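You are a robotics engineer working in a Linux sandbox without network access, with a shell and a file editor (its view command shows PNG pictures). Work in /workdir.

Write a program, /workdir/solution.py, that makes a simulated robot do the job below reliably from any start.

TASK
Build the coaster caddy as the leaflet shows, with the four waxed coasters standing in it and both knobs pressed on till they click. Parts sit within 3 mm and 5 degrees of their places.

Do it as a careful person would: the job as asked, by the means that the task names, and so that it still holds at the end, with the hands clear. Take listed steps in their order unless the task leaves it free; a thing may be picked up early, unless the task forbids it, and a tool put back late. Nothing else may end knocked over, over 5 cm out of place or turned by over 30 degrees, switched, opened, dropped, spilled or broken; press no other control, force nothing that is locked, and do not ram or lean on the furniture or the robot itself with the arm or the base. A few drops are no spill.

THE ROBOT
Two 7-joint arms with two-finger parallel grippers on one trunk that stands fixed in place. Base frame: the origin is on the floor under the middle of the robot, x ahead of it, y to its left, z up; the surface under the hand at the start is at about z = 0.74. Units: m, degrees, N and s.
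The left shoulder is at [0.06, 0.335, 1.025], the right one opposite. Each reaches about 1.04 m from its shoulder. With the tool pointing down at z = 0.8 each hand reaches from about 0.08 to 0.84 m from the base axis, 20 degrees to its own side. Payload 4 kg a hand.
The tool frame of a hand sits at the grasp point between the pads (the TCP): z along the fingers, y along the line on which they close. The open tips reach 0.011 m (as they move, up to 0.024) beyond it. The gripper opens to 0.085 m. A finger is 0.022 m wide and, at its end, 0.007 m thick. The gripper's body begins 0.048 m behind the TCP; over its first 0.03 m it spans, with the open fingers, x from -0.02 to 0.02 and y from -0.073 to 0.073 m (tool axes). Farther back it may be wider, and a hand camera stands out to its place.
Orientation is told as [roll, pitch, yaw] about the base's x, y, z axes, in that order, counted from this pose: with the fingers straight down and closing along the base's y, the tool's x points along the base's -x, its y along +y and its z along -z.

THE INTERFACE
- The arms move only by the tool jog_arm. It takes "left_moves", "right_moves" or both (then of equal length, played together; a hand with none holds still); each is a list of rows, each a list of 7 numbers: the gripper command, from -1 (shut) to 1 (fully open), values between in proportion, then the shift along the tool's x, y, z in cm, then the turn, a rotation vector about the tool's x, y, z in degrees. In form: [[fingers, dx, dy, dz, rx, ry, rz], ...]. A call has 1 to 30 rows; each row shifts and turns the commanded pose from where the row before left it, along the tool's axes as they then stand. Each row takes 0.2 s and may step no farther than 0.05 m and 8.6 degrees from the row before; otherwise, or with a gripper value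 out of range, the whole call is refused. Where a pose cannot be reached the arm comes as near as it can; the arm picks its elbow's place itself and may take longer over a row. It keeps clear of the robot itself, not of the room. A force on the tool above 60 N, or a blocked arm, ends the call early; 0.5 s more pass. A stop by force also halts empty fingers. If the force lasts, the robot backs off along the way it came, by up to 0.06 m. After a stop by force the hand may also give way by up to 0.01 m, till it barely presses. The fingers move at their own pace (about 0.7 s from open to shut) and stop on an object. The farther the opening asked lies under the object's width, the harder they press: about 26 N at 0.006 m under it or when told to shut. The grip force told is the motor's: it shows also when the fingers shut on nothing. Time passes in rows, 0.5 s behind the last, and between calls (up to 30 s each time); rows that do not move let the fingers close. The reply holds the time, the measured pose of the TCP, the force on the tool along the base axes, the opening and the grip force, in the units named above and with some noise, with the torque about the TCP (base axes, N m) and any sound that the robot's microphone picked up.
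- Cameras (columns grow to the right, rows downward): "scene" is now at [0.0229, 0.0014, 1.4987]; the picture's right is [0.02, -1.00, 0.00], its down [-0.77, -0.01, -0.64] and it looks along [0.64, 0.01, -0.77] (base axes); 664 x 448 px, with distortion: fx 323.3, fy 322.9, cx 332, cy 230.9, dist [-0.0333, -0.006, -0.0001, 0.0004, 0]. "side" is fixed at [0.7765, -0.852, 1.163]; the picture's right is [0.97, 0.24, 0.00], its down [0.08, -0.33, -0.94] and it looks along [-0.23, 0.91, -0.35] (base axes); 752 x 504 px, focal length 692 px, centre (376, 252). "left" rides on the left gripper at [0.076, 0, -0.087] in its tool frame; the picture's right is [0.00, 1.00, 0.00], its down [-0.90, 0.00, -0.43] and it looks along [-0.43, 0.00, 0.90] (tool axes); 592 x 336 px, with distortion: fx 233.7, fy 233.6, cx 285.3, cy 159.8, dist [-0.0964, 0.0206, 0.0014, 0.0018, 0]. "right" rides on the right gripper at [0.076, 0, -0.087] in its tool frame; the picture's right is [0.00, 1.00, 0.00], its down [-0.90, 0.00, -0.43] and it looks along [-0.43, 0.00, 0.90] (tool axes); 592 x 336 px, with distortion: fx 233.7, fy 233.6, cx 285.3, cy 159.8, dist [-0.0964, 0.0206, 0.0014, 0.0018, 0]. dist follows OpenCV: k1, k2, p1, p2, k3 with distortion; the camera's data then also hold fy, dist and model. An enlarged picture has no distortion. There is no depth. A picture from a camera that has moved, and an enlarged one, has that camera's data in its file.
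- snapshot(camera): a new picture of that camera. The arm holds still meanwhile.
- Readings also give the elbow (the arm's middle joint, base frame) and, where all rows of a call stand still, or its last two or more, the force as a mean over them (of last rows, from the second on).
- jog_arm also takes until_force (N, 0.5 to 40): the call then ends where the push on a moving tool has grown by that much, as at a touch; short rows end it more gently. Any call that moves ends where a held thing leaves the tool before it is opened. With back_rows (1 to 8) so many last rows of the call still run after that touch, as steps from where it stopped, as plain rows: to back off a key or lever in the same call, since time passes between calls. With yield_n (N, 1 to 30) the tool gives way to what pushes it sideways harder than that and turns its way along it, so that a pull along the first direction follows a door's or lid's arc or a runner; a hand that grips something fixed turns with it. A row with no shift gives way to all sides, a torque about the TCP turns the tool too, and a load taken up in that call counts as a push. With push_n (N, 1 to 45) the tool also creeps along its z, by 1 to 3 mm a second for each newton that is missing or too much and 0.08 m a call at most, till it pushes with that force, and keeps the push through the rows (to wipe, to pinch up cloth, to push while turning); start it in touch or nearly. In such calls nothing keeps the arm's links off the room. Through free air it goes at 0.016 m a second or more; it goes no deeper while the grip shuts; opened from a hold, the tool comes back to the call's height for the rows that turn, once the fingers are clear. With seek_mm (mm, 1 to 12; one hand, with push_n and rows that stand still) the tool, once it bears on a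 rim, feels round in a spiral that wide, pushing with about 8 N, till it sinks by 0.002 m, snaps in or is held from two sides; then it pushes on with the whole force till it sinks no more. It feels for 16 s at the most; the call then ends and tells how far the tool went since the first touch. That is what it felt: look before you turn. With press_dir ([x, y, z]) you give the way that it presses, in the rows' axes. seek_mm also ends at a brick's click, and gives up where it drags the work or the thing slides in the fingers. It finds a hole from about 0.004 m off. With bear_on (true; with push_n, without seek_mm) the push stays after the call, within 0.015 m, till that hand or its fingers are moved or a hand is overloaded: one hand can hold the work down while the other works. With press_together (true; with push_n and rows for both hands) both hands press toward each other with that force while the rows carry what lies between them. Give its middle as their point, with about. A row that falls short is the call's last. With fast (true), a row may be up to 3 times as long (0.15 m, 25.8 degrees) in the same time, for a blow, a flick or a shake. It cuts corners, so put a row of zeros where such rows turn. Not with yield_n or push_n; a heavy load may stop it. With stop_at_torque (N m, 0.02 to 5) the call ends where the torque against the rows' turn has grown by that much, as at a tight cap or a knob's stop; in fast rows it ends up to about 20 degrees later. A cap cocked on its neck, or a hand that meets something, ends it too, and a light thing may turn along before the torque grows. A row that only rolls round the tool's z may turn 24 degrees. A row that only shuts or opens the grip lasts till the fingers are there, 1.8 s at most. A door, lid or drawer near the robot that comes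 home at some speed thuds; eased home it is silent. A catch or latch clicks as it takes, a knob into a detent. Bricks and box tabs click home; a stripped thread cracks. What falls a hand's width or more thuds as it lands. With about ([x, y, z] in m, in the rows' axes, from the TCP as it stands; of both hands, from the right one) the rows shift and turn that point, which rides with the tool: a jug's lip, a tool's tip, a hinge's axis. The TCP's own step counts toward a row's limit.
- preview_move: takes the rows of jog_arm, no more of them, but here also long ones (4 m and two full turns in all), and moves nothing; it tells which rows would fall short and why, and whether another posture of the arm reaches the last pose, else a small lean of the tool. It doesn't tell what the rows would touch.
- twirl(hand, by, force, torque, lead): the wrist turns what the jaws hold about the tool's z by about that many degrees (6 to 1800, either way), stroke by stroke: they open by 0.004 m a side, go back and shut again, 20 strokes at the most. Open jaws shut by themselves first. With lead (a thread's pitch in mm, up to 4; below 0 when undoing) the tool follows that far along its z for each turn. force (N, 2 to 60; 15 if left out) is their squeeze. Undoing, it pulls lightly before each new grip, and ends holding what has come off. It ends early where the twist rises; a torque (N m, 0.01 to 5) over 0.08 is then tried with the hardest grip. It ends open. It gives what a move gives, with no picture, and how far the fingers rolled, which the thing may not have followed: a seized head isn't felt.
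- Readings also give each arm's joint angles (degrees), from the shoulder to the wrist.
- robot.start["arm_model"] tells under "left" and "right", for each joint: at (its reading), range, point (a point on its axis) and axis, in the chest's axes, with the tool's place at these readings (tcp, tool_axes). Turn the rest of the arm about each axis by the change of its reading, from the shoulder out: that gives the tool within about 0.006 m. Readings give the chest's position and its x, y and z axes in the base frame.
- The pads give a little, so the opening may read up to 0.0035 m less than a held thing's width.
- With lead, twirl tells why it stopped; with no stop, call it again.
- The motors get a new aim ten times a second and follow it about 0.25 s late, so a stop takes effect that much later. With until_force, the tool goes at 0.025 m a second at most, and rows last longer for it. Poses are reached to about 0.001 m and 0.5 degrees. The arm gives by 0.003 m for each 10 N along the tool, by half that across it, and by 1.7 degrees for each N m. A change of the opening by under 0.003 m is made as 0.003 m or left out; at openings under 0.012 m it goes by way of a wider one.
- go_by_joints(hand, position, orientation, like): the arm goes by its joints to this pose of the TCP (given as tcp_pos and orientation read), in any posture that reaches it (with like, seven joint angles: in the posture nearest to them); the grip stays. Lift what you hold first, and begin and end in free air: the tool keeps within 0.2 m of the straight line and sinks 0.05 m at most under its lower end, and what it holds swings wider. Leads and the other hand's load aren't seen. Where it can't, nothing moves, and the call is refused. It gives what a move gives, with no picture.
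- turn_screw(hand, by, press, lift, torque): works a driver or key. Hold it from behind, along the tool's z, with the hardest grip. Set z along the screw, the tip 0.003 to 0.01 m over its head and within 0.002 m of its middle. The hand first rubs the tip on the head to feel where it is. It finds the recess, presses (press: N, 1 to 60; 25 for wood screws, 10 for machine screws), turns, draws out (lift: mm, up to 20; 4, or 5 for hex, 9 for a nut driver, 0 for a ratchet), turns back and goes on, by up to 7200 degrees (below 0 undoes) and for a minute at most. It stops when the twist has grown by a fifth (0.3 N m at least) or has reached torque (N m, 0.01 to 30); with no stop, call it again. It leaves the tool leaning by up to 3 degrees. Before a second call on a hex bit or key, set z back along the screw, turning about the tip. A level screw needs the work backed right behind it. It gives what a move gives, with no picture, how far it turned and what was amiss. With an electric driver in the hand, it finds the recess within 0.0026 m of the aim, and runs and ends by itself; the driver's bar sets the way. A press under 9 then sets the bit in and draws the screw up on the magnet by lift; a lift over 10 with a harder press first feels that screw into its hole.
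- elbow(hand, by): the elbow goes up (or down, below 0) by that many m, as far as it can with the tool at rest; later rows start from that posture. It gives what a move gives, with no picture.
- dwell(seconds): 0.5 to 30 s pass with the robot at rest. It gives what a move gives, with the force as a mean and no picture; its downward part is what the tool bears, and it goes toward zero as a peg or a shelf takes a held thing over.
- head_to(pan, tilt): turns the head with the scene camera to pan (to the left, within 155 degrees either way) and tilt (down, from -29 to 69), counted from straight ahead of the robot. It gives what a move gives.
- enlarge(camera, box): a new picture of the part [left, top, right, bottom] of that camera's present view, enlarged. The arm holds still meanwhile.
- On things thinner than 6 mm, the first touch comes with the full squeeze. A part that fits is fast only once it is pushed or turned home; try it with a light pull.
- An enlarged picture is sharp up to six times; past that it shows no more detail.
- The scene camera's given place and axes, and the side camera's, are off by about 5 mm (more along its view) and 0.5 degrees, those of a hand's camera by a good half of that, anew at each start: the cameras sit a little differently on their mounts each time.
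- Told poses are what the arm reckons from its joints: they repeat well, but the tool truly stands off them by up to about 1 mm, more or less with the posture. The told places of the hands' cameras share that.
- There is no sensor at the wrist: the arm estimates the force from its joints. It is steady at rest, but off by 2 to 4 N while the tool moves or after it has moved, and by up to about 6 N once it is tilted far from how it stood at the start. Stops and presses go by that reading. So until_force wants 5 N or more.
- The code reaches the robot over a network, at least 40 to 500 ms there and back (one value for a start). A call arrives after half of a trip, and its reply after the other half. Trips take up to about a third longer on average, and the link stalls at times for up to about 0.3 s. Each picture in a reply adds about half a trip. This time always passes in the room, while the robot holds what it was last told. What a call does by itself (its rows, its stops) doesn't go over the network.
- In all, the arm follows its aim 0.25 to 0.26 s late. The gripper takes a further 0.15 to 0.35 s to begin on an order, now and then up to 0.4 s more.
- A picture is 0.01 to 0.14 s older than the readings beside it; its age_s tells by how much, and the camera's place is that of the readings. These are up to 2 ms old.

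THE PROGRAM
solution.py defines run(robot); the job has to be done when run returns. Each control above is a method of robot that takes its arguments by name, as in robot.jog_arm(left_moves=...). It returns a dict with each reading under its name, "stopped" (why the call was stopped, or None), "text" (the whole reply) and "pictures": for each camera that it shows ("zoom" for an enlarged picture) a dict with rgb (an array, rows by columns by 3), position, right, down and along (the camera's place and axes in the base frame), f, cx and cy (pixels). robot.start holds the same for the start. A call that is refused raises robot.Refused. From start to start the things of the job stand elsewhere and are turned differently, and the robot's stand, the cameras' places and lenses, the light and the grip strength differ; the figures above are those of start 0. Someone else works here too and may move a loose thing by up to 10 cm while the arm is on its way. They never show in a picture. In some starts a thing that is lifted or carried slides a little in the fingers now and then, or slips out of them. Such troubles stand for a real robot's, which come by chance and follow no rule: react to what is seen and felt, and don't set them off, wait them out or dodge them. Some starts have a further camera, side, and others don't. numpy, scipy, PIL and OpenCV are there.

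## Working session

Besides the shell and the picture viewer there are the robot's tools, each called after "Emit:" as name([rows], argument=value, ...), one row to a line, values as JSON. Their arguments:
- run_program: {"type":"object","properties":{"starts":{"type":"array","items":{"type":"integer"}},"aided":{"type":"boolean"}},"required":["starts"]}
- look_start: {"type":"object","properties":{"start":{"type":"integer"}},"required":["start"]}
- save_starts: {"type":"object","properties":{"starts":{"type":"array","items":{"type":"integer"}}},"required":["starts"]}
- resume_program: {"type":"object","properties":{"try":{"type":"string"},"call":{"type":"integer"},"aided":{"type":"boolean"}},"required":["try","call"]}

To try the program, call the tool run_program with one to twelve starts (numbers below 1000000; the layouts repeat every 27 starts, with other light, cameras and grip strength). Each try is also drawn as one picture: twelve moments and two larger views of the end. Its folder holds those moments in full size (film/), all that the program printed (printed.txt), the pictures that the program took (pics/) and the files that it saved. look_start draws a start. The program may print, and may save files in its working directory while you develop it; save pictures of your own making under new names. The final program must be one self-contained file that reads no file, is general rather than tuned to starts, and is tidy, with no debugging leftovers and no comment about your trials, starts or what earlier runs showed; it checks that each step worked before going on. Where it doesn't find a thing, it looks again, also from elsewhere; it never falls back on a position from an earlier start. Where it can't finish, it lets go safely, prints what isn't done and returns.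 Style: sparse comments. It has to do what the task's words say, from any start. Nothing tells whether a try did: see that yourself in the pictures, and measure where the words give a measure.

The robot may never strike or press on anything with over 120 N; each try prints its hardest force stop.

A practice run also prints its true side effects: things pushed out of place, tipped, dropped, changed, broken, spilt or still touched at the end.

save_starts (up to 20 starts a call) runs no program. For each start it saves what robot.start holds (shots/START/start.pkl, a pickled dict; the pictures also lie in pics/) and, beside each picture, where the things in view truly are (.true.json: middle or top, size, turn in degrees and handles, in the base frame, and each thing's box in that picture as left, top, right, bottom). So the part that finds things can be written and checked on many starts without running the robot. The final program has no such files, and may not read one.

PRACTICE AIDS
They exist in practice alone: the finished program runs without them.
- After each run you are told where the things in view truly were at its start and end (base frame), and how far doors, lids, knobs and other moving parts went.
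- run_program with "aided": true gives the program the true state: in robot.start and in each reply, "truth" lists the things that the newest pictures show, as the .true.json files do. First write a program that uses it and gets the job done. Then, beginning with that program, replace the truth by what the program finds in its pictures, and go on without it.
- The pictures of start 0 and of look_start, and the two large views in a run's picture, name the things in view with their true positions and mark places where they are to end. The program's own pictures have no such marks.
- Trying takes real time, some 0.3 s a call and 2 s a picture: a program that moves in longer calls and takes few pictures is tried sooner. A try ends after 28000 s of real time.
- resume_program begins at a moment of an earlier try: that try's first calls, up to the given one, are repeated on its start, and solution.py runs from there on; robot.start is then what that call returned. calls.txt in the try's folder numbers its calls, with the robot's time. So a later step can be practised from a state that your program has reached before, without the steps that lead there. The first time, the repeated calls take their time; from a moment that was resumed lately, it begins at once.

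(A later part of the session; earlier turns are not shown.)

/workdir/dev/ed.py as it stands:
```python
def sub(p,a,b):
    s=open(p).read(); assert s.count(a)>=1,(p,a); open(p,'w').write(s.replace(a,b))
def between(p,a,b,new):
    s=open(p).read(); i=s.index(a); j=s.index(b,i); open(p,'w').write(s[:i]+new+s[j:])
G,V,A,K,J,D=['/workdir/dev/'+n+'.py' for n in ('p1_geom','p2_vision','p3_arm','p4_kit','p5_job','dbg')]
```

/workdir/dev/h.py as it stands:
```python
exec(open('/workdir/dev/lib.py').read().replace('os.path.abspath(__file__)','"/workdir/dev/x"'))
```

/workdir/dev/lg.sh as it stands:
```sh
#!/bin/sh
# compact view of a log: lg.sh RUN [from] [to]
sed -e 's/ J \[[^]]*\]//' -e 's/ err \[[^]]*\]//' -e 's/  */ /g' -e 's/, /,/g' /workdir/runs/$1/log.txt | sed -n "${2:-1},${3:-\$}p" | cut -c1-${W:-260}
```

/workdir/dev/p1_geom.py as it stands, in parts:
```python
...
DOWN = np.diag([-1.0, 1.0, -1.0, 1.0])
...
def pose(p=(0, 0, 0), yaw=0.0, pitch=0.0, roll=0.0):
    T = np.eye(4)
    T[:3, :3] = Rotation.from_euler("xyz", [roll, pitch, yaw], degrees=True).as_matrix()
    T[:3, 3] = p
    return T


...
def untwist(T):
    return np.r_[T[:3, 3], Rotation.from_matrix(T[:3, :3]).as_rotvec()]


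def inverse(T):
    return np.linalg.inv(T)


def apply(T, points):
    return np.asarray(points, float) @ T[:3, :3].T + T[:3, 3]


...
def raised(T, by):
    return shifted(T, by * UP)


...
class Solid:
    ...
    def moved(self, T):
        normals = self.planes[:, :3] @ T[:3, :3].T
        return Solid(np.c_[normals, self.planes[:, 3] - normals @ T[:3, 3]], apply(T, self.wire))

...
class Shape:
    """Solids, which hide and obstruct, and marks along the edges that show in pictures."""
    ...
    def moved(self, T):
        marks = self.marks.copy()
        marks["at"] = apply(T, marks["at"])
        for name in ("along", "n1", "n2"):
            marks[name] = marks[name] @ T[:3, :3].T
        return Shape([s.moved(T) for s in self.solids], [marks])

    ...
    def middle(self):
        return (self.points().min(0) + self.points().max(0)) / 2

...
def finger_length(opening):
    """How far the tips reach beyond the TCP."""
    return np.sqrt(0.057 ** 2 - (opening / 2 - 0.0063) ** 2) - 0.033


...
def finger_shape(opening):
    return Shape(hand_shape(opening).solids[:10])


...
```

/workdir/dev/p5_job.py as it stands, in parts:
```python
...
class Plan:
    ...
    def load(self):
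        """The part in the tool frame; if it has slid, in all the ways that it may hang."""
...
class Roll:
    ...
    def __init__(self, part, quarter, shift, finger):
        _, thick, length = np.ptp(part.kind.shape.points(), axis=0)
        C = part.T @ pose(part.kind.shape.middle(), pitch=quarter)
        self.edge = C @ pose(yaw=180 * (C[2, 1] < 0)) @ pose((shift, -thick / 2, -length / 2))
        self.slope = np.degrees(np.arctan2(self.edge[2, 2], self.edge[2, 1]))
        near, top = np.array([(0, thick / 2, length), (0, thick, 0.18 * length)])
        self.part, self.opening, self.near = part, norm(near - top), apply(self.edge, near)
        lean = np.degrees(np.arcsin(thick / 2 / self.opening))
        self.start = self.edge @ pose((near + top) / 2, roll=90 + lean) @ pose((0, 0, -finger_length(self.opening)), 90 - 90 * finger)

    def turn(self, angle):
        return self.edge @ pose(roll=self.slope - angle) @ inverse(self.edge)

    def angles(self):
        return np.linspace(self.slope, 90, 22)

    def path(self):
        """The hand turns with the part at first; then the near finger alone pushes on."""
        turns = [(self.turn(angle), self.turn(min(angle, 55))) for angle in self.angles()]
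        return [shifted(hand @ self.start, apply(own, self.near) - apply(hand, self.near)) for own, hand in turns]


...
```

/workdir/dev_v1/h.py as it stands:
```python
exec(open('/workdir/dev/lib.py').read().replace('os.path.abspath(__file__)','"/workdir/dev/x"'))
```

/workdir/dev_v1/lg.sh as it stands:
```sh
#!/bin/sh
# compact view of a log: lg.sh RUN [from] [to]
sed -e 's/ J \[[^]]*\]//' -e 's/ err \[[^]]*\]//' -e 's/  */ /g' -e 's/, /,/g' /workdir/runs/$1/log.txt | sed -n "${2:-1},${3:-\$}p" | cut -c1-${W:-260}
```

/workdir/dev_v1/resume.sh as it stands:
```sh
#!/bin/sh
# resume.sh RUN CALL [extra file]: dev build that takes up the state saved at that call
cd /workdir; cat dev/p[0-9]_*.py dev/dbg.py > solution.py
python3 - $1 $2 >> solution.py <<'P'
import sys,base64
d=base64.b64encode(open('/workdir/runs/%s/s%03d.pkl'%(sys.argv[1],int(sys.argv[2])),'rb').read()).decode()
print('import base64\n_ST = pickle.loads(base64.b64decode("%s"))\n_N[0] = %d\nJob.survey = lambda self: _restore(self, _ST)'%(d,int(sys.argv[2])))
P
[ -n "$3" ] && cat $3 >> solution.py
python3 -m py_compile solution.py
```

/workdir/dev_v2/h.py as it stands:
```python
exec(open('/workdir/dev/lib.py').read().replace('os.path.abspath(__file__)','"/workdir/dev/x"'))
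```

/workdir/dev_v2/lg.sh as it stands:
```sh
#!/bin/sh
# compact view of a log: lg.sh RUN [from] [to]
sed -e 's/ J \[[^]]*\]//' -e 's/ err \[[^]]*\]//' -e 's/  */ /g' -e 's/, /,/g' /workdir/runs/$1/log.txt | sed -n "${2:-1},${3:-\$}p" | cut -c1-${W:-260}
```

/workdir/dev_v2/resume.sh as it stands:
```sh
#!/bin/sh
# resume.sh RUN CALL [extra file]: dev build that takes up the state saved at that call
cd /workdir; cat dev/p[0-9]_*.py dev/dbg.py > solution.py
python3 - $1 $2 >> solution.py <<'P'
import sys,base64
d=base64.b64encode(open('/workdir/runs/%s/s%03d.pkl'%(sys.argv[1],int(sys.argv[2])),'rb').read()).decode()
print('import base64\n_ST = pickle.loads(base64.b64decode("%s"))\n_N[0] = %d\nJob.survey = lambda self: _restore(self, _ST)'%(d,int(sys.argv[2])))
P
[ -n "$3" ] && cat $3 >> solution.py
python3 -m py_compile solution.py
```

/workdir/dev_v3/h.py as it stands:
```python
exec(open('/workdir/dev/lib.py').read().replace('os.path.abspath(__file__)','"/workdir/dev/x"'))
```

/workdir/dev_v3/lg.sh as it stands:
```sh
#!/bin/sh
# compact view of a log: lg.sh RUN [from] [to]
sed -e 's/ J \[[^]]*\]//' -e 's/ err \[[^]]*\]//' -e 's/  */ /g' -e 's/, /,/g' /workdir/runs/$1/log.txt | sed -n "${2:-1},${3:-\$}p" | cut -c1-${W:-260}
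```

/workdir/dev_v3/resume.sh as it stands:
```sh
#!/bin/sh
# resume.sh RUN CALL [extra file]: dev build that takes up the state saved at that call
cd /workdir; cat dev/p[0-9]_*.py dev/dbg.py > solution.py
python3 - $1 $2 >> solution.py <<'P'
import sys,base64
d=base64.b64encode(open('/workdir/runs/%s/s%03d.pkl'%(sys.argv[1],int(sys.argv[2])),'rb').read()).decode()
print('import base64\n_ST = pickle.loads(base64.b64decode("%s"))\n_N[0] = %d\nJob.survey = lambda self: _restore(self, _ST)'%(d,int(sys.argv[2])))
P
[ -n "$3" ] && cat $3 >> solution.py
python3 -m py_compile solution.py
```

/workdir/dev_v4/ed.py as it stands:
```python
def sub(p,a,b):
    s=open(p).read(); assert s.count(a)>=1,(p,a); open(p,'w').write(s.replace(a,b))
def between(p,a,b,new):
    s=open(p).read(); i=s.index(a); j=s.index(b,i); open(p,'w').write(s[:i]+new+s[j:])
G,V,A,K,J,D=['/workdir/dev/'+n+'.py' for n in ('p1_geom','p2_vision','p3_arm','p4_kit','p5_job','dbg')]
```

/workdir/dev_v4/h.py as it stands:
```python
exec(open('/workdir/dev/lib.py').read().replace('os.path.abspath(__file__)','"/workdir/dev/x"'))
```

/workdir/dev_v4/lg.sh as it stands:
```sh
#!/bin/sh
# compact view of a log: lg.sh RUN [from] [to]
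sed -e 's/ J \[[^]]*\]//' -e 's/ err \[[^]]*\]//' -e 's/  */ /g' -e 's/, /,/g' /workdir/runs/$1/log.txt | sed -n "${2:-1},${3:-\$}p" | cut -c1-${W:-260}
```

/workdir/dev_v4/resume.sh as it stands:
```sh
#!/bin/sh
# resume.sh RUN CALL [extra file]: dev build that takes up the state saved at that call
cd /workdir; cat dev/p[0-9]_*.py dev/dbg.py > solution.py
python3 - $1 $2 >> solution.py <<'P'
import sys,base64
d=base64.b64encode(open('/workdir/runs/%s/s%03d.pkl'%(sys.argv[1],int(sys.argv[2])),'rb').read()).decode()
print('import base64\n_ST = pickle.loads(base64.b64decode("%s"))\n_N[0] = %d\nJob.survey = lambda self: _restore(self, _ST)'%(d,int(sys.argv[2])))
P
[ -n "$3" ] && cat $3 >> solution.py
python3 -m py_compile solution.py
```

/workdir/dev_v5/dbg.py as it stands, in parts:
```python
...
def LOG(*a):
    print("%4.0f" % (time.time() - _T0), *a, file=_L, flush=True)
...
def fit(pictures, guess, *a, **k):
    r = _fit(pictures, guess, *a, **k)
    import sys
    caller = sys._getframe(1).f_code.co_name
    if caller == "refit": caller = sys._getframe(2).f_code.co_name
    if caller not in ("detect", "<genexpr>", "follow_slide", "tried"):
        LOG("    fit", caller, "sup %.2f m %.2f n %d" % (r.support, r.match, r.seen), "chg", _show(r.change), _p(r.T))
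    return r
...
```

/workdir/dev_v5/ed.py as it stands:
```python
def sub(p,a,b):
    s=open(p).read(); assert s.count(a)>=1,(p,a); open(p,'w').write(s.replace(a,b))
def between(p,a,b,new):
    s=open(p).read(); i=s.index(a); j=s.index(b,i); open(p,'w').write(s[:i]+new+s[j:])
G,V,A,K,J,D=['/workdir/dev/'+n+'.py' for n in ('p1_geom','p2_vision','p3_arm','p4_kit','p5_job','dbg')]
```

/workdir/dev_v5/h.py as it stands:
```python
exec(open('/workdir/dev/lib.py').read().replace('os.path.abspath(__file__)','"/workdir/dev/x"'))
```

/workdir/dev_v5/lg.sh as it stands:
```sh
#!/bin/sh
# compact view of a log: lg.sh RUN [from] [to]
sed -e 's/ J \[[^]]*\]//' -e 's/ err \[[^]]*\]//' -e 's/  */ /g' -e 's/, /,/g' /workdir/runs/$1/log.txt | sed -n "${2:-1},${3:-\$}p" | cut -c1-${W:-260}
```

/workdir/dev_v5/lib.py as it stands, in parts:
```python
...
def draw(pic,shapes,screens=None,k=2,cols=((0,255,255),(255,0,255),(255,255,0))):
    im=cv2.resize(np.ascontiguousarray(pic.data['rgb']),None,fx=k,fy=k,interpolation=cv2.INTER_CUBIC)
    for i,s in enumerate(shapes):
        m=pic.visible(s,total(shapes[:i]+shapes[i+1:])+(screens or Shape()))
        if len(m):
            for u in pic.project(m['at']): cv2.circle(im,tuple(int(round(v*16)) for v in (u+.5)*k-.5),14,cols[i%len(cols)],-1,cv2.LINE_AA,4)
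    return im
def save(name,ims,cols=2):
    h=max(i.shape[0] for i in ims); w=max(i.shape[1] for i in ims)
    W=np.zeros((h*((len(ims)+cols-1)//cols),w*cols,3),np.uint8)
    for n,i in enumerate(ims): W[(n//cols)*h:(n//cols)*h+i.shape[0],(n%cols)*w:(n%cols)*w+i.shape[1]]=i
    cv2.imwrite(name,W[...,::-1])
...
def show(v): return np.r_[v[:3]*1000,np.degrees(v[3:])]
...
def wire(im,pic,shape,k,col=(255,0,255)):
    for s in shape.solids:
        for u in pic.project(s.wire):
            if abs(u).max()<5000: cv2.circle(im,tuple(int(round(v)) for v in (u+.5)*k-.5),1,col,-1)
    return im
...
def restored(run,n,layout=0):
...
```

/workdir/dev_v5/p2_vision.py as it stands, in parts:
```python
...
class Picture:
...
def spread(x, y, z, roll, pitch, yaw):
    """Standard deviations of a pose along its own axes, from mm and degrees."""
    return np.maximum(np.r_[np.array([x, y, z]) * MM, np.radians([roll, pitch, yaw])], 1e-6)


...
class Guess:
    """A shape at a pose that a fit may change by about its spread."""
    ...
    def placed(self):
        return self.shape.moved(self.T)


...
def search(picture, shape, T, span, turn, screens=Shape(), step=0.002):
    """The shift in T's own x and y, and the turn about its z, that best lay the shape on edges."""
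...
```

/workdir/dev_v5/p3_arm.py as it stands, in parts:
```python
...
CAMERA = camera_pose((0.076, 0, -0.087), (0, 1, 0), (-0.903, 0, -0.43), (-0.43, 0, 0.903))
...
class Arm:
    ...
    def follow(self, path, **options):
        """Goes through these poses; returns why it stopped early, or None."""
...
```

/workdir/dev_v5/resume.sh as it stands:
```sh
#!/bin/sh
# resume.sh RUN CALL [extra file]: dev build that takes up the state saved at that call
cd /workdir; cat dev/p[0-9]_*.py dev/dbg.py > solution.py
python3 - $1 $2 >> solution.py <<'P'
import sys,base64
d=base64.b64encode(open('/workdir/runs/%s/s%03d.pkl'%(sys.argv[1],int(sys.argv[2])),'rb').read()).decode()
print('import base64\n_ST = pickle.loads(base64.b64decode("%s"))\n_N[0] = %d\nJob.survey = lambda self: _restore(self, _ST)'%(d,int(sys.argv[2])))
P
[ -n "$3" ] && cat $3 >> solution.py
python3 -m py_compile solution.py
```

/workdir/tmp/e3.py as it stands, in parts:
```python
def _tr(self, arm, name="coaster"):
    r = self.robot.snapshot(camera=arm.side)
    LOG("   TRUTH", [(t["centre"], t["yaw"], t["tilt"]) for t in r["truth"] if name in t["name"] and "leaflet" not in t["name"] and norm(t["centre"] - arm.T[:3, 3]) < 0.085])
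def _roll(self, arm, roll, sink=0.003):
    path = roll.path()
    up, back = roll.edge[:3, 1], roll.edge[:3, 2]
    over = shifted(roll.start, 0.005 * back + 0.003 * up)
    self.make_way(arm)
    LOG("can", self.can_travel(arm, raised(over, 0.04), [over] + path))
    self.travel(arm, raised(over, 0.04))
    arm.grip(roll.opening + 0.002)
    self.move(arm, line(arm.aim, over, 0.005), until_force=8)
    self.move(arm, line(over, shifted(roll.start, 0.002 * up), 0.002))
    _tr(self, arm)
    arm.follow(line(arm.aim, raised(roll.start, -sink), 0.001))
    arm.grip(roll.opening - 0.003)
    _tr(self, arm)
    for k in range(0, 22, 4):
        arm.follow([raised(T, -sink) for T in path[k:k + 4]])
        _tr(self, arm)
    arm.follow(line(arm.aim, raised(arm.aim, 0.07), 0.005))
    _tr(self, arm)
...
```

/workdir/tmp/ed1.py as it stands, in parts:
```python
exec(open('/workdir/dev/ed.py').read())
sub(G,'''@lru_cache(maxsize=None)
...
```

Emit:
resume_program(try="029_start18", call=169, aided=true)

```text
start 18: the program ran to its end; ended at 348 s after 31 calls; force stops 0; side effects: none; picture: runs/030_start18/film.png
truly, at the start (base frame, m): caddy base middle [0.453, -0.138, 0.75], turned -95.0 degrees; waxed coaster middle [0.435, 0.199, 0.792], turned 0.0 degrees; waxed coaster middle [0.435, 0.153, 0.792], turned 0.0 degrees; waxed coaster middle [0.435, 0.107, 0.792], turned 0.0 degrees; waxed coaster middle [0.435, 0.061, 0.792], turned 0.0 degrees; caddy end piece middle [0.435, -0.273, 0.83], turned -90.0 degrees; caddy rail middle [0.26, 0.117, 0.751], turned -96.0 degrees; caddy end piece middle [0.435, -0.337, 0.83], turned -90.0 degrees; caddy rail middle [0.326, 0.063, 0.751], turned -106.0 degrees; caddy handle bar middle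 [0.299, -0.123, 0.746], turned 97.0 degrees; caddy knob middle [0.305, -0.301, 0.751], turned 71.0 degrees; caddy knob middle [0.556, -0.332, 0.751], turned 2.0 degrees; red hose plug middle [0.395, -0.478, 0.747], turned -90.0 degrees; coaster caddy leaflet middle [0.65, -0.045, 0.873], turned -90.0 degrees; red hose plug middle [0.395, -0.532, 0.747], turned -90.0 degrees; red trainer hose middle [0.303, -0.543, 0.744]
truly, at the end (base frame, m): caddy base middle [0.448, -0.164, 0.75], turned -93.0 degrees; waxed coaster middle [0.435, 0.199, 0.792], turned 0.0 degrees; waxed coaster middle [0.435, 0.153, 0.792], turned 0.0 degrees; waxed coaster middle [0.435, 0.107, 0.792], turned 0.0 degrees; waxed coaster middle [0.329, 0.019, 0.747], turned -166.0 degrees; caddy end piece middle [0.452, -0.099, 0.831], turned -93.0 degrees; caddy rail middle [0.394, -0.162, 0.787], turned -93.0 degrees; caddy end piece middle [0.445, -0.231, 0.831], turned -93.0 degrees; caddy rail middle [0.503, -0.168, 0.787], turned -93.0 degrees; caddy handle bar middle [0.299, -0.123, 0.746], turned 97.0 degrees; caddy knob middle [0.305, -0.301, 0.751], turned 71.0 degrees; caddy knob middle [0.556, -0.332, 0.751], turned 2.0 degrees; green trainer hose middle [0.303, -0.655, 0.744]; red trainer hose middle [0.303, -0.543, 0.744]; green hose plug middle [0.395, -0.644, 0.747], turned -90.0 degrees
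```

```bash
cd /workdir && W=200 dev/lg.sh 030_start18 | grep -v -E "fit check|snapshot|FINAL" | cut -c1-200
```

```text
 69 #170 preview every row is in reach
 69 can True
 69 #171 preview every row is in reach
 71 #172 t311 l 1 [0.1299,0.7499,1.0804] [0.0,0.1,129.8] F [0.6,1.3,0.0] w 0.0853 
 75 #173 t317 l 25 [0.3656,0.0285,0.8813] [-10.1,-0.2,104.5] F [-0.9,-0.2,1.2] w 0.0853 
 76 #174 t318 l 2 [0.3657,0.0288,0.8812] [-10.2,-0.1,103.9] F [-1.2,0.0,0.2] w 0.0803 
 80 #175 t323 l 20 {'until_force': 8} [0.367,0.0288,0.7839] [-10.1,-0.1,104.0] F [0.1,-0.2,3.0] w 0.0803 
 82 #176 t324 l 3 [0.3633,0.0281,0.7819] [-10.2,-0.1,103.9] F [-0.4,-2.0,1.6] w 0.0803 
 83 TRUTH [([0.358,0.027,0.76],-166.0,16)]
 84 #178 t326 l 5 [0.3632,0.028,0.7778] [-10.1,-0.1,103.9] F [-0.5,3.2,4.4] w 0.0803 
 85 #179 t327 l 2 [0.3626,0.0274,0.779] [-9.9,0.2,104.2] F [-0.2,1.3,8.6] w 0.0768 
 86 TRUTH [([0.358,0.026,0.76],-166.0,16)]
 88 #181 t329 l 4 [0.3552,0.0256,0.7867] [-20.7,0.1,104.5] F [0.3,0.5,6.6] w 0.0763 
 89 TRUTH [([0.355,0.025,0.765],-166.0,24)]
 91 #183 t331 l 4 [0.3426,0.0225,0.7951] [-35.1,0.2,104.6] F [1.8,-0.1,9.1] w 0.0768 
 92 TRUTH [([0.348,0.023,0.774],-166.0,37)]
 94 #185 t332 l 4 [0.3292,0.0193,0.7997] [-49.2,0.2,104.4] F [-0.1,0.9,9.7] w 0.0771 
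 95 TRUTH [([0.339,0.021,0.781],-166.0,51)]
 96 #187 t334 l 4 [0.308,0.0141,0.8048] [-49.8,-0.3,104.2] F [1.8,0.8,-0.6] w 0.0757 STOP stopped in row 4 (left hand): the held thing left the tool; the commanded pose is now the measured one
 97 TRUTH [([0.329,0.019,0.747],-166.0,0)]
 98 #189 t335 l 4 [0.2848,0.0073,0.8118] [-49.6,0.2,104.3] F [1.9,2.7,1.7] w 0.0757 
 99 TRUTH [([0.329,0.019,0.747],-166.0,0)]
 100 #191 t337 l 2 [0.2741,0.0053,0.8107] [-49.7,0.1,104.3] F [-0.4,0.1,-0.7] w 0.0757 
 101 TRUTH []
 104 #193 t340 l 15 [0.275,0.0055,0.8816] [-49.7,0.1,104.3] F [0.0,-0.8,-1.3] w 0.0757 
 105 TRUTH []
 106 #195 preview every row is in reach
 106 #196 t342 l 1 [0.275,0.0053,0.8905] [-49.6,0.2,104.3] F [0.7,1.0,0.4] w 0.0757 
 110 #197 t348 l 26 [0.1309,0.7488,1.082] [0.1,0.0,130.0] F [-0.8,0.1,-0.8] w 0.0853 
 114 end
```

```bash
cd /workdir && python3 - <<'E'
s=open('tmp/e3.py').read()
s=s.replace('''    for k in range(0, 22, 4):
        arm.follow([raised(T, -sink) for T in path[k:k + 4]])
        _tr(self, arm)
''','''    for a, b in ((0, 11), (11, 12), (12, 13), (13, 14), (14, 15), (15, 16), (16, 18), (18, 22)):
        arm.follow([raised(T, -sink) for T in path[a:b]])
        LOG("angle", roll.angles()[b - 1], "expected", apply(roll.turn(roll.angles()[b - 1]), roll.part.middle()) * 1000)
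        _tr(self, arm)
''')
open('tmp/e3.py','w').write(s)
E
dev/resume.sh 029_start18 169 tmp/e3.py
```

```text
(no output)
```

Emit:
resume_program(try="029_start18", call=169, aided=true)

```text
start 18: the program ran to its end; ended at 352 s after 35 calls; force stops 0; side effects: none; picture: runs/031_start18/film.png
truly, at the start (base frame, m): caddy base middle [0.453, -0.138, 0.75], turned -95.0 degrees; waxed coaster middle [0.435, 0.199, 0.792], turned 0.0 degrees; waxed coaster middle [0.435, 0.153, 0.792], turned 0.0 degrees; waxed coaster middle [0.435, 0.107, 0.792], turned 0.0 degrees; waxed coaster middle [0.435, 0.061, 0.792], turned 0.0 degrees; caddy end piece middle [0.435, -0.273, 0.83], turned -90.0 degrees; caddy rail middle [0.26, 0.117, 0.751], turned -96.0 degrees; caddy end piece middle [0.435, -0.337, 0.83], turned -90.0 degrees; caddy rail middle [0.326, 0.063, 0.751], turned -106.0 degrees; caddy handle bar middle [0.299, -0.123, 0.746], turned 97.0 degrees; caddy knob middle [0.305, -0.301, 0.751], turned 71.0 degrees; caddy knob middle [0.556, -0.332, 0.751], turned 2.0 degrees; red hose plug middle [0.395, -0.478, 0.747], turned -90.0 degrees; coaster caddy leaflet middle [0.65, -0.045, 0.873], turned -90.0 degrees; red hose plug middle [0.395, -0.532, 0.747], turned -90.0 degrees; red trainer hose middle [0.303, -0.543, 0.744]
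truly, at the end (base frame, m): caddy base middle [0.448, -0.164, 0.75], turned -93.0 degrees; waxed coaster middle [0.435, 0.199, 0.792], turned 0.0 degrees; waxed coaster middle [0.435, 0.153, 0.792], turned 0.0 degrees; waxed coaster middle [0.435, 0.107, 0.792], turned 0.0 degrees; waxed coaster middle [0.32, 0.018, 0.747], turned -160.0 degrees; caddy end piece middle [0.452, -0.099, 0.831], turned -93.0 degrees; caddy rail middle [0.394, -0.162, 0.787], turned -93.0 degrees; caddy end piece middle [0.445, -0.231, 0.831], turned -93.0 degrees; caddy rail middle [0.503, -0.168, 0.787], turned -93.0 degrees; caddy handle bar middle [0.298, -0.126, 0.746], turned 99.0 degrees; caddy knob middle [0.305, -0.301, 0.751], turned 71.0 degrees; caddy knob middle [0.556, -0.332, 0.751], turned 2.0 degrees; green trainer hose middle [0.303, -0.655, 0.744]; red trainer hose middle [0.303, -0.543, 0.744]; green hose plug middle [0.395, -0.644, 0.747], turned -90.0 degrees
```

```bash
cd /workdir && W=200 dev/lg.sh 031_start18 | grep -v -E "fit check|snapshot|FINAL" | cut -c1-200 | sed -n '12,40p'
```

```text
 24 TRUTH [([0.358,0.026,0.76],-166.0,16)]
 27 #181 t332 l 11 [0.3321,0.0196,0.7995] [-45.8,0.2,104.2] F [-0.1,-0.3,4.8] w 0.0763 
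 27 angle 51.111047930714456 expected [339.24 21.66 782.03]
 28 TRUTH [([0.341,0.021,0.78],-166.0,48)]
 29 #183 t333 l 1 [0.3289,0.0189,0.8002] [-49.1,0.1,104.3] F [0.2,0.8,8.2] w 0.0768 
 29 angle 54.64640720974042 expected [336.71 21.02 783.43]
 29 TRUTH [([0.339,0.021,0.781],-166.0,51)]
 30 #185 t334 l 1 [0.3239,0.0177,0.8005] [-49.1,0.0,104.2] F [0.8,-0.1,3.9] w 0.076 
 30 angle 58.18176648876637 expected [334.09 20.35 784.66]
 31 TRUTH [([0.334,0.02,0.781],-166.0,52)]
 32 #187 t335 l 1 [0.3183,0.0163,0.8015] [-49.8,-0.3,104.2] F [2.1,1.6,-0.7] w 0.0757 STOP stopped in row 1 (left hand): the held thing left the tool; the commanded pose is now the measured one
 32 angle 61.71712576779233 expected [331.41 19.67 785.73]
 33 TRUTH [([0.32,0.018,0.747],-160.0,0)]
 33 #189 t336 l 1 [0.3133,0.0152,0.8056] [-49.6,0.1,104.2] F [0.0,1.6,-0.3] w 0.0757 
 33 angle 65.2524850468183 expected [328.67 18.97 786.62]
 34 TRUTH [([0.32,0.018,0.747],-160.0,0)]
 35 #191 t337 l 1 [0.3078,0.014,0.8072] [-49.6,0.1,104.2] F [0.2,-0.5,2.0] w 0.0757 
 35 angle 68.78784432584425 expected [325.88 18.26 787.34]
 35 TRUTH [([0.32,0.018,0.747],-160.0,0)]
 36 #193 t338 l 2 [0.2973,0.0111,0.811] [-49.6,0.1,104.3] F [1.5,0.2,-0.4] w 0.0757 
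 36 angle 75.85856288389617 expected [320.2 16.82 788.24]
 37 TRUTH [([0.32,0.018,0.747],-160.0,0)]
 38 #195 t340 l 4 [0.2737,0.0051,0.8114] [-49.2,-0.1,104.3] F [2.0,0.2,-0.3] w 0.0757 
 38 angle 90.0 expected [308.73 13.91 787.85]
 39 TRUTH [([0.32,0.018,0.747],-160.0,0)]
 41 #197 t344 l 14 [0.2737,0.0046,0.8819] [-49.1,0.0,104.3] F [-0.6,1.5,0.3] w 0.0757 
 42 TRUTH []
 43 #199 preview every row is in reach
 43 #200 t345 l 1 [0.2738,0.0047,0.8909] [-49.1,0.0,104.2] F [-1.1,0.0,1.2] w 0.0757 
```

```bash
cd /workdir && python3 - <<'E'
exec(open('/workdir/dev/ed.py').read())
sub(J,'min(angle, 55)','min(angle, 68)')
sub(J,'near, top = np.array([(0, thick / 2, length), (0, thick, 0.18 * length)])','near, top = np.array([(0, 0.36 * thick, length), (0, thick, 0.2 * length)])')
sub(J,'np.arcsin(thick / 2 / self.opening)','np.arcsin(0.64 * thick / self.opening)')
s=open('tmp/e3.py').read()
s=s.replace('((0, 11), (11, 12), (12, 13), (13, 14), (14, 15), (15, 16), (16, 18), (18, 22))','((0, 11), (11, 15), (15, 16), (16, 17), (17, 19), (19, 22))')
open('tmp/e3.py','w').write(s)
E
dev/resume.sh 029_start18 169 tmp/e3.py
```

```text
(no output)
```

Emit:
resume_program(try="029_start18", call=169, aided=true)

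```text
start 18: the program ran to its end; ended at 345 s after 32 calls; force stops 0; side effects: none; picture: runs/032_start18/film.png
truly, at the start (base frame, m): caddy base middle [0.453, -0.138, 0.75], turned -95.0 degrees; waxed coaster middle [0.435, 0.199, 0.792], turned 0.0 degrees; waxed coaster middle [0.435, 0.153, 0.792], turned 0.0 degrees; waxed coaster middle [0.435, 0.107, 0.792], turned 0.0 degrees; waxed coaster middle [0.435, 0.061, 0.792], turned 0.0 degrees; caddy end piece middle [0.435, -0.273, 0.83], turned -90.0 degrees; caddy rail middle [0.26, 0.117, 0.751], turned -96.0 degrees; caddy end piece middle [0.435, -0.337, 0.83], turned -90.0 degrees; caddy rail middle [0.326, 0.063, 0.751], turned -106.0 degrees; caddy handle bar middle [0.299, -0.123, 0.746], turned 97.0 degrees; caddy knob middle [0.305, -0.301, 0.751], turned 71.0 degrees; caddy knob middle [0.556, -0.332, 0.751], turned 2.0 degrees; red hose plug middle [0.395, -0.478, 0.747], turned -90.0 degrees; coaster caddy leaflet middle [0.65, -0.045, 0.873], turned -90.0 degrees; red hose plug middle [0.395, -0.532, 0.747], turned -90.0 degrees; red trainer hose middle [0.303, -0.543, 0.744]
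truly, at the end (base frame, m): caddy base middle [0.448, -0.164, 0.75], turned -93.0 degrees; waxed coaster middle [0.435, 0.199, 0.792], turned 0.0 degrees; waxed coaster middle [0.435, 0.153, 0.792], turned 0.0 degrees; waxed coaster middle [0.435, 0.107, 0.792], turned 0.0 degrees; waxed coaster middle [0.32, 0.016, 0.747], turned -166.0 degrees; caddy end piece middle [0.452, -0.099, 0.831], turned -93.0 degrees; caddy rail middle [0.394, -0.162, 0.787], turned -93.0 degrees; caddy end piece middle [0.445, -0.231, 0.831], turned -93.0 degrees; caddy rail middle [0.503, -0.168, 0.787], turned -93.0 degrees; caddy handle bar middle [0.299, -0.123, 0.746], turned 97.0 degrees; caddy knob middle [0.305, -0.301, 0.751], turned 71.0 degrees; caddy knob middle [0.556, -0.332, 0.751], turned 2.0 degrees; green trainer hose middle [0.303, -0.655, 0.744]; coaster caddy leaflet middle [0.65, -0.045, 0.873], turned -90.0 degrees; red trainer hose middle [0.303, -0.543, 0.744]; green hose plug middle [0.395, -0.644, 0.747], turned -90.0 degrees
The hands aren't clear: the left hand was stopped: the pose is out of reach
```

```bash
cd /workdir && W=260 dev/lg.sh 032_start18 | grep -v -E "fit check|snapshot|FINAL" | cut -c1-260 | sed -n '1,40p'
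```

```text
 5 #170 preview every row is in reach
 5 can True
 6 #171 preview every row is in reach
 7 #172 t312 l 1 [0.1299,0.7499,1.0804] [0.0,0.1,129.8] F [1.0,-0.8,0.9] w 0.0853 
 12 #173 t317 l 25 [0.3666,0.0286,0.8812] [-8.4,0.0,104.1] F [-1.0,1.4,1.7] w 0.0853 
 13 #174 t319 l 2 [0.3666,0.029,0.8812] [-8.4,0.0,104.1] F [-1.1,1.3,1.6] w 0.0792 
 16 #175 t323 l 20 {'until_force': 8} [0.3674,0.0286,0.7841] [-8.3,0.0,104.1] F [-1.4,-0.1,2.5] w 0.0792 
 18 #176 t325 l 3 [0.3632,0.0277,0.7822] [-8.4,0.0,104.1] F [-2.7,1.4,0.5] w 0.0792 
 19 TRUTH [([0.358,0.027,0.76],-166.0,16)]
 20 #178 t327 l 6 [0.3636,0.0278,0.777] [-8.3,0.0,104.1] F [-0.3,0.7,1.3] w 0.0792 
 22 #179 t328 l 2 [0.3642,0.0274,0.7797] [-8.4,0.0,104.2] F [-1.0,-0.9,8.1] w 0.0737 
 23 TRUTH [([0.357,0.026,0.76],-166.0,16)]
 25 #181 t331 l 11 [0.3339,0.0196,0.8007] [-43.9,0.3,104.6] F [1.4,-0.8,7.3] w 0.0731 
 25 angle 51.111047930714456 expected [339.24 21.66 782.03]
 26 TRUTH [([0.341,0.022,0.779],-166.0,47)]
 27 #183 t333 l 4 [0.3189,0.0161,0.8031] [-58.7,0.2,104.1] F [1.9,1.0,8.3] w 0.0739 
 27 angle 65.2524850468183 expected [328.67 18.97 786.62]
 28 TRUTH [([0.332,0.019,0.784],-166.0,61)]
 29 #185 t334 l 1 [0.3154,0.0158,0.8032] [-60.9,0.0,104.2] F [2.1,1.9,10.2] w 0.0739 
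 29 angle 68.78784432584425 expected [325.88 18.26 787.34]
 30 TRUTH [([0.329,0.019,0.785],-166.0,64)]
 30 #187 t335 l 1 [0.3099,0.0147,0.8032] [-61.1,0.0,104.3] F [4.1,1.6,11.0] w 0.0739 
 30 angle 72.3232036048702 expected [323.05 17.54 787.88]
 31 TRUTH [([0.323,0.018,0.785],-166.0,64)]
 32 #189 t336 l 2 [0.2978,0.0116,0.8037] [-61.0,-0.1,104.4] F [3.4,0.2,6.8] w 0.0731 
 32 angle 79.39392216292212 expected [317.33 16.09 788.42]
 33 TRUTH [([0.312,0.014,0.785],-166.0,64)]
 34 #191 t337 l 3 [0.2802,0.0066,0.8037] [-60.8,-0.1,104.3] F [-0.9,-0.1,7.7] w 0.0728 
 34 angle 90.0 expected [308.73 13.91 787.85]
 35 TRUTH [([0.294,0.01,0.785],-166.0,64)]
 36 #193 t338 l 14 [0.279,0.0066,0.8138] [-60.6,-0.2,104.2] F [-0.4,1.4,-0.4] w 0.0725 STOP stopped in row 3 (left hand): the held thing left the tool; the commanded pose is now the measured one
 36 TRUTH [([0.32,0.016,0.747],-166.0,0)]
 37 #195 preview left hand would fall short: row 10,11,13 (row 10: joint 4 at its end (1 is at the shoulder); short by 0.012 m and 1.0 degrees; another posture of the arm reac
 37 #196 preview left hand would fall short: row 9,10,12,14 (row 9: joint 4 at its end (1 is at the shoulder); short by 0.023 m and 1.0 degrees; another posture of the arm re
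 38 #197 t340 l 2 [0.2791,0.0072,0.8443] [-60.5,-0.2,104.2] F [1.5,1.8,0.0] w 0.0725 
 41 #198 t344 l 27 [0.3591,0.2224,0.9172] [-38.4,5.7,111.8] F [-0.1,0.2,-0.5] w 0.0853 left hand out of reach,approached as far as the arm can: row 8 (row 8: joint 4 at its end (1 is at the shoulder); short by 0.012 m and 1.0 degrees)
 41 TROUBLE the left hand was stopped: the pose is out of reach
 45 end
```

```bash
cd /workdir && ls runs/032_start18/pics | head -30 && python3 - <<'E'
import cv2,glob,numpy as np
fs=sorted(glob.glob('/workdir/runs/032_start18/pics/*left.png'))
print(fs)
ims=[cv2.resize(cv2.imread(f)[60:336,100:480],None,fx=1.7,fy=1.7,interpolation=cv2.INTER_CUBIC) for f in fs[-11:-5]]
cv2.imwrite('/workdir/tmp/o.png',np.vstack([np.hstack(ims[:2]),np.hstack(ims[2:4])]))
E
```

```text
216_left.json
216_left.png
219_left.json
219_left.png
221_left.json
221_left.png
223_left.json
223_left.png
225_left.json
225_left.png
227_left.json
227_left.png
229_left.json
229_left.png
231_left.json
231_left.png
233_left.json
233_left.png
239_left.json
239_left.png
240_right.json
240_right.png
241_scene.json
241_scene.png
['/workdir/runs/032_start18/pics/216_left.png', '/workdir/runs/032_start18/pics/219_left.png', '/workdir/runs/032_start18/pics/221_left.png', '/workdir/runs/032_start18/pics/223_left.png', '/workdir/runs/032_start18/pics/225_left.png', '/workdir/runs/032_start18/pics/227_left.png', '/workdir/runs/032_start18/pics/229_left.png', '/workdir/runs/032_start18/pics/231_left.png', '/workdir/runs/032_start18/pics/233_left.png', '/workdir/runs/032_start18/pics/239_left.png']
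```

View /workdir/tmp/o.png

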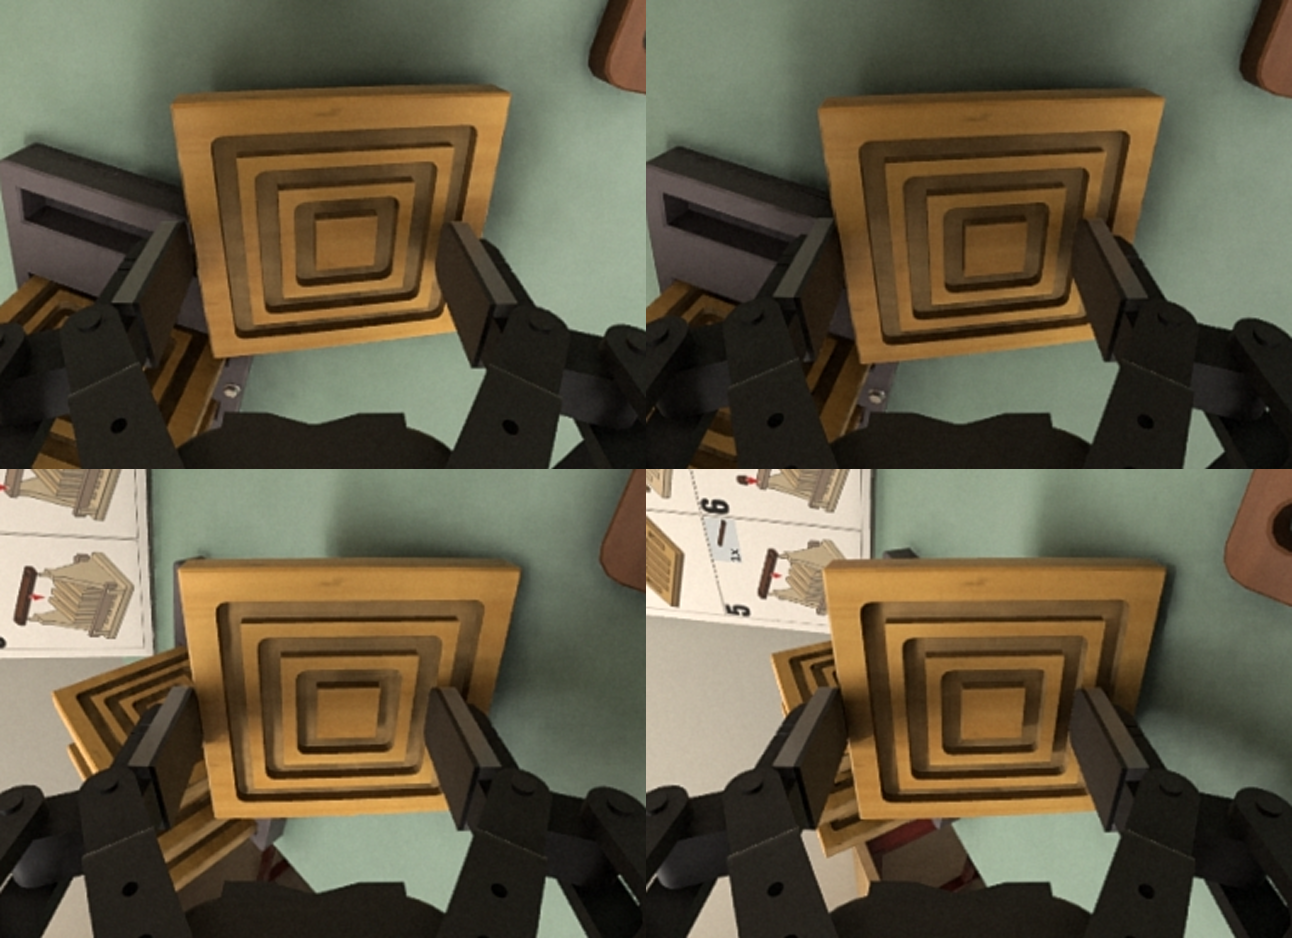

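```bash
cd /workdir && cat > tmp/t2.py <<'E'
import sys,re
exec(open('/workdir/dev/h.py').read())
run=sys.argv[1]; job=restored(sys.argv[2],int(sys.argv[3]),18); b=job.bench
part=[p for p in b.loose if p.stray][0]; arm=job.arms[0]
fs=sorted(glob.glob(f'runs/{run}/pics/*left.png'))
L=open(f'runs/{run}/log.txt').read().split('\n')
st=[]
for l in L:
    m=re.search(r' l \d+ .*?\[([-\d., ]+)\] \[([-\d., ]+)\] F \[.*?\] w (\S+)',l)
    if m: cur=(eval(m.group(1)),eval(m.group(2)),float(m.group(3)))
    if 'snapshot left' in l: st.append(cur)
T=part.T; G=None
for f,(p,o,w) in zip(fs,st):
    d=json.load(open(f[:-4]+'.json')); d['rgb']=cv2.imread(f)[...,::-1]
    H=pose(p,o[2],o[1],o[0])@DOWN
    if 'f' not in d: d['f']=d['fx']
    pic=Picture(d,H@arm.camera,finger_shape(w).moved(H))
    if G is not None: T=H@G
    g=fit([pic],Guess(part.kind.shape,T,spread(3,5,5,5,2,2)),Shape(),0.006); g=fit([pic],Guess(part.kind.shape,g.T,spread(3,5,5,5,2,2)),Shape(),0.002)
    G=inverse(H)@g.T
    tips=apply(inverse(G),[(0,s*w/2,finger_length(w)) for s in (-1,1)])*1000
    print(f[-12:],'m %.2f'%g.match,'alpha %.1f'%np.degrees(np.arcsin(g.T[2,2])),'roll',o[0],'tips',tips[0],tips[1],'foot',g.T[:3,3]*1000)
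E
python3 tmp/t2.py 032_start18 029_start18 169
```

```text
216_left.png m 0.85 alpha 16.0 roll -8.4 tips [-0.15 -2.13 97.39] [ -0.12 -12.63  18.89] foot [312.84  15.11 745.94]
219_left.png m 0.53 alpha 17.0 roll -8.4 tips [-1.34 -0.44 94.42] [  1.6  -11.22  21.57] foot [313.92  15.96 742.25]
221_left.png m 0.59 alpha 47.9 roll -43.9 tips [-1.35 -6.68 93.88] [  1.36 -11.56  20.99] foot [313.24  15.02 740.97]
223_left.png m 0.59 alpha 62.5 roll -58.7 tips [-1.57 -6.51 94.  ] [  1.19 -11.26  20.3 ] foot [313.26  15.42 740.48]
225_left.png m 0.57 alpha 65.4 roll -60.9 tips [-1.69 -6.25 94.26] [  1.25 -11.93  20.63] foot [312.78  16.13 739.86]
227_left.png m 0.59 alpha 65.5 roll -61.1 tips [-1.83 -5.96 94.22] [  1.14 -11.51  20.58] foot [307.14  14.84 740.07]
229_left.png m 0.53 alpha 65.6 roll -61.0 tips [-3.38 -4.33 94.64] [-0.03 -9.98 21.84] foot [293.67  10.44 740.3 ]
231_left.png m 0.52 alpha 65.3 roll -60.8 tips [-0.91 -6.86 94.17] [  2.13 -12.45  21.65] foot [277.91   8.02 739.54]
233_left.png m 0.34 alpha 68.7 roll -60.6 tips [ 0.13 -1.99 98.37] [  1.36 -12.19  26.6 ] foot [276.5    6.26 745.37]
239_left.png m 0.19 alpha 47.9 roll -38.4 tips [  1.97  -5.59 106.98] [  3.28 -20.1   22.94] foot [336.31 207.34 851.73]
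```

```bash
cd /workdir && python3 - <<'E'
s=open('tmp/t2.py').read()
s=s.replace("    if 'f' not in d","    H2=Picture(d).T@inverse(CAMERA); print(show(untwist(inverse(H)@H2)))\n    if 'f' not in d")
s=s.replace("    G=inverse(H)@g.T","    G=inverse(H)@g.T; ims.append(wire(draw(pic,[g.placed()],k=3),pic,Shape([pic.hand.solids[i] for i in (0,5)]),3)[200:950,400:1400])").replace("T=part.T; G=None","T=part.T; G=None; ims=[]")
s+="save('tmp/o.png',[cv2.resize(i,None,fx=.75,fy=.75,interpolation=cv2.INTER_AREA) for i in ims[:4]])\n"
open('tmp/t2.py','w').write(s)
E
python3 tmp/t2.py 032_start18 029_start18 169 | head -8
```

```text
[ 0.69 -0.13  0.4  -0.07 -0.01 -0.04]
216_left.png m 0.85 alpha 16.0 roll -8.4 tips [-0.15 -2.13 97.39] [ -0.12 -12.63  18.89] foot [312.84  15.11 745.94]
[ 0.96  0.31  0.9  -0.06 -0.04  0.  ]
219_left.png m 0.53 alpha 17.0 roll -8.4 tips [-1.34 -0.44 94.42] [  1.6  -11.22  21.57] foot [313.92  15.96 742.25]
[ 0.59  0.65  0.26 -0.07 -0.03 -0.02]
221_left.png m 0.59 alpha 47.9 roll -43.9 tips [-1.35 -6.68 93.88] [  1.36 -11.56  20.99] foot [313.24  15.02 740.97]
[ 0.86  0.55  0.48 -0.06 -0.03  0.  ]
223_left.png m 0.59 alpha 62.5 roll -58.7 tips [-1.57 -6.51 94.  ] [  1.19 -11.26  20.3 ] foot [313.26  15.42 740.48]
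```

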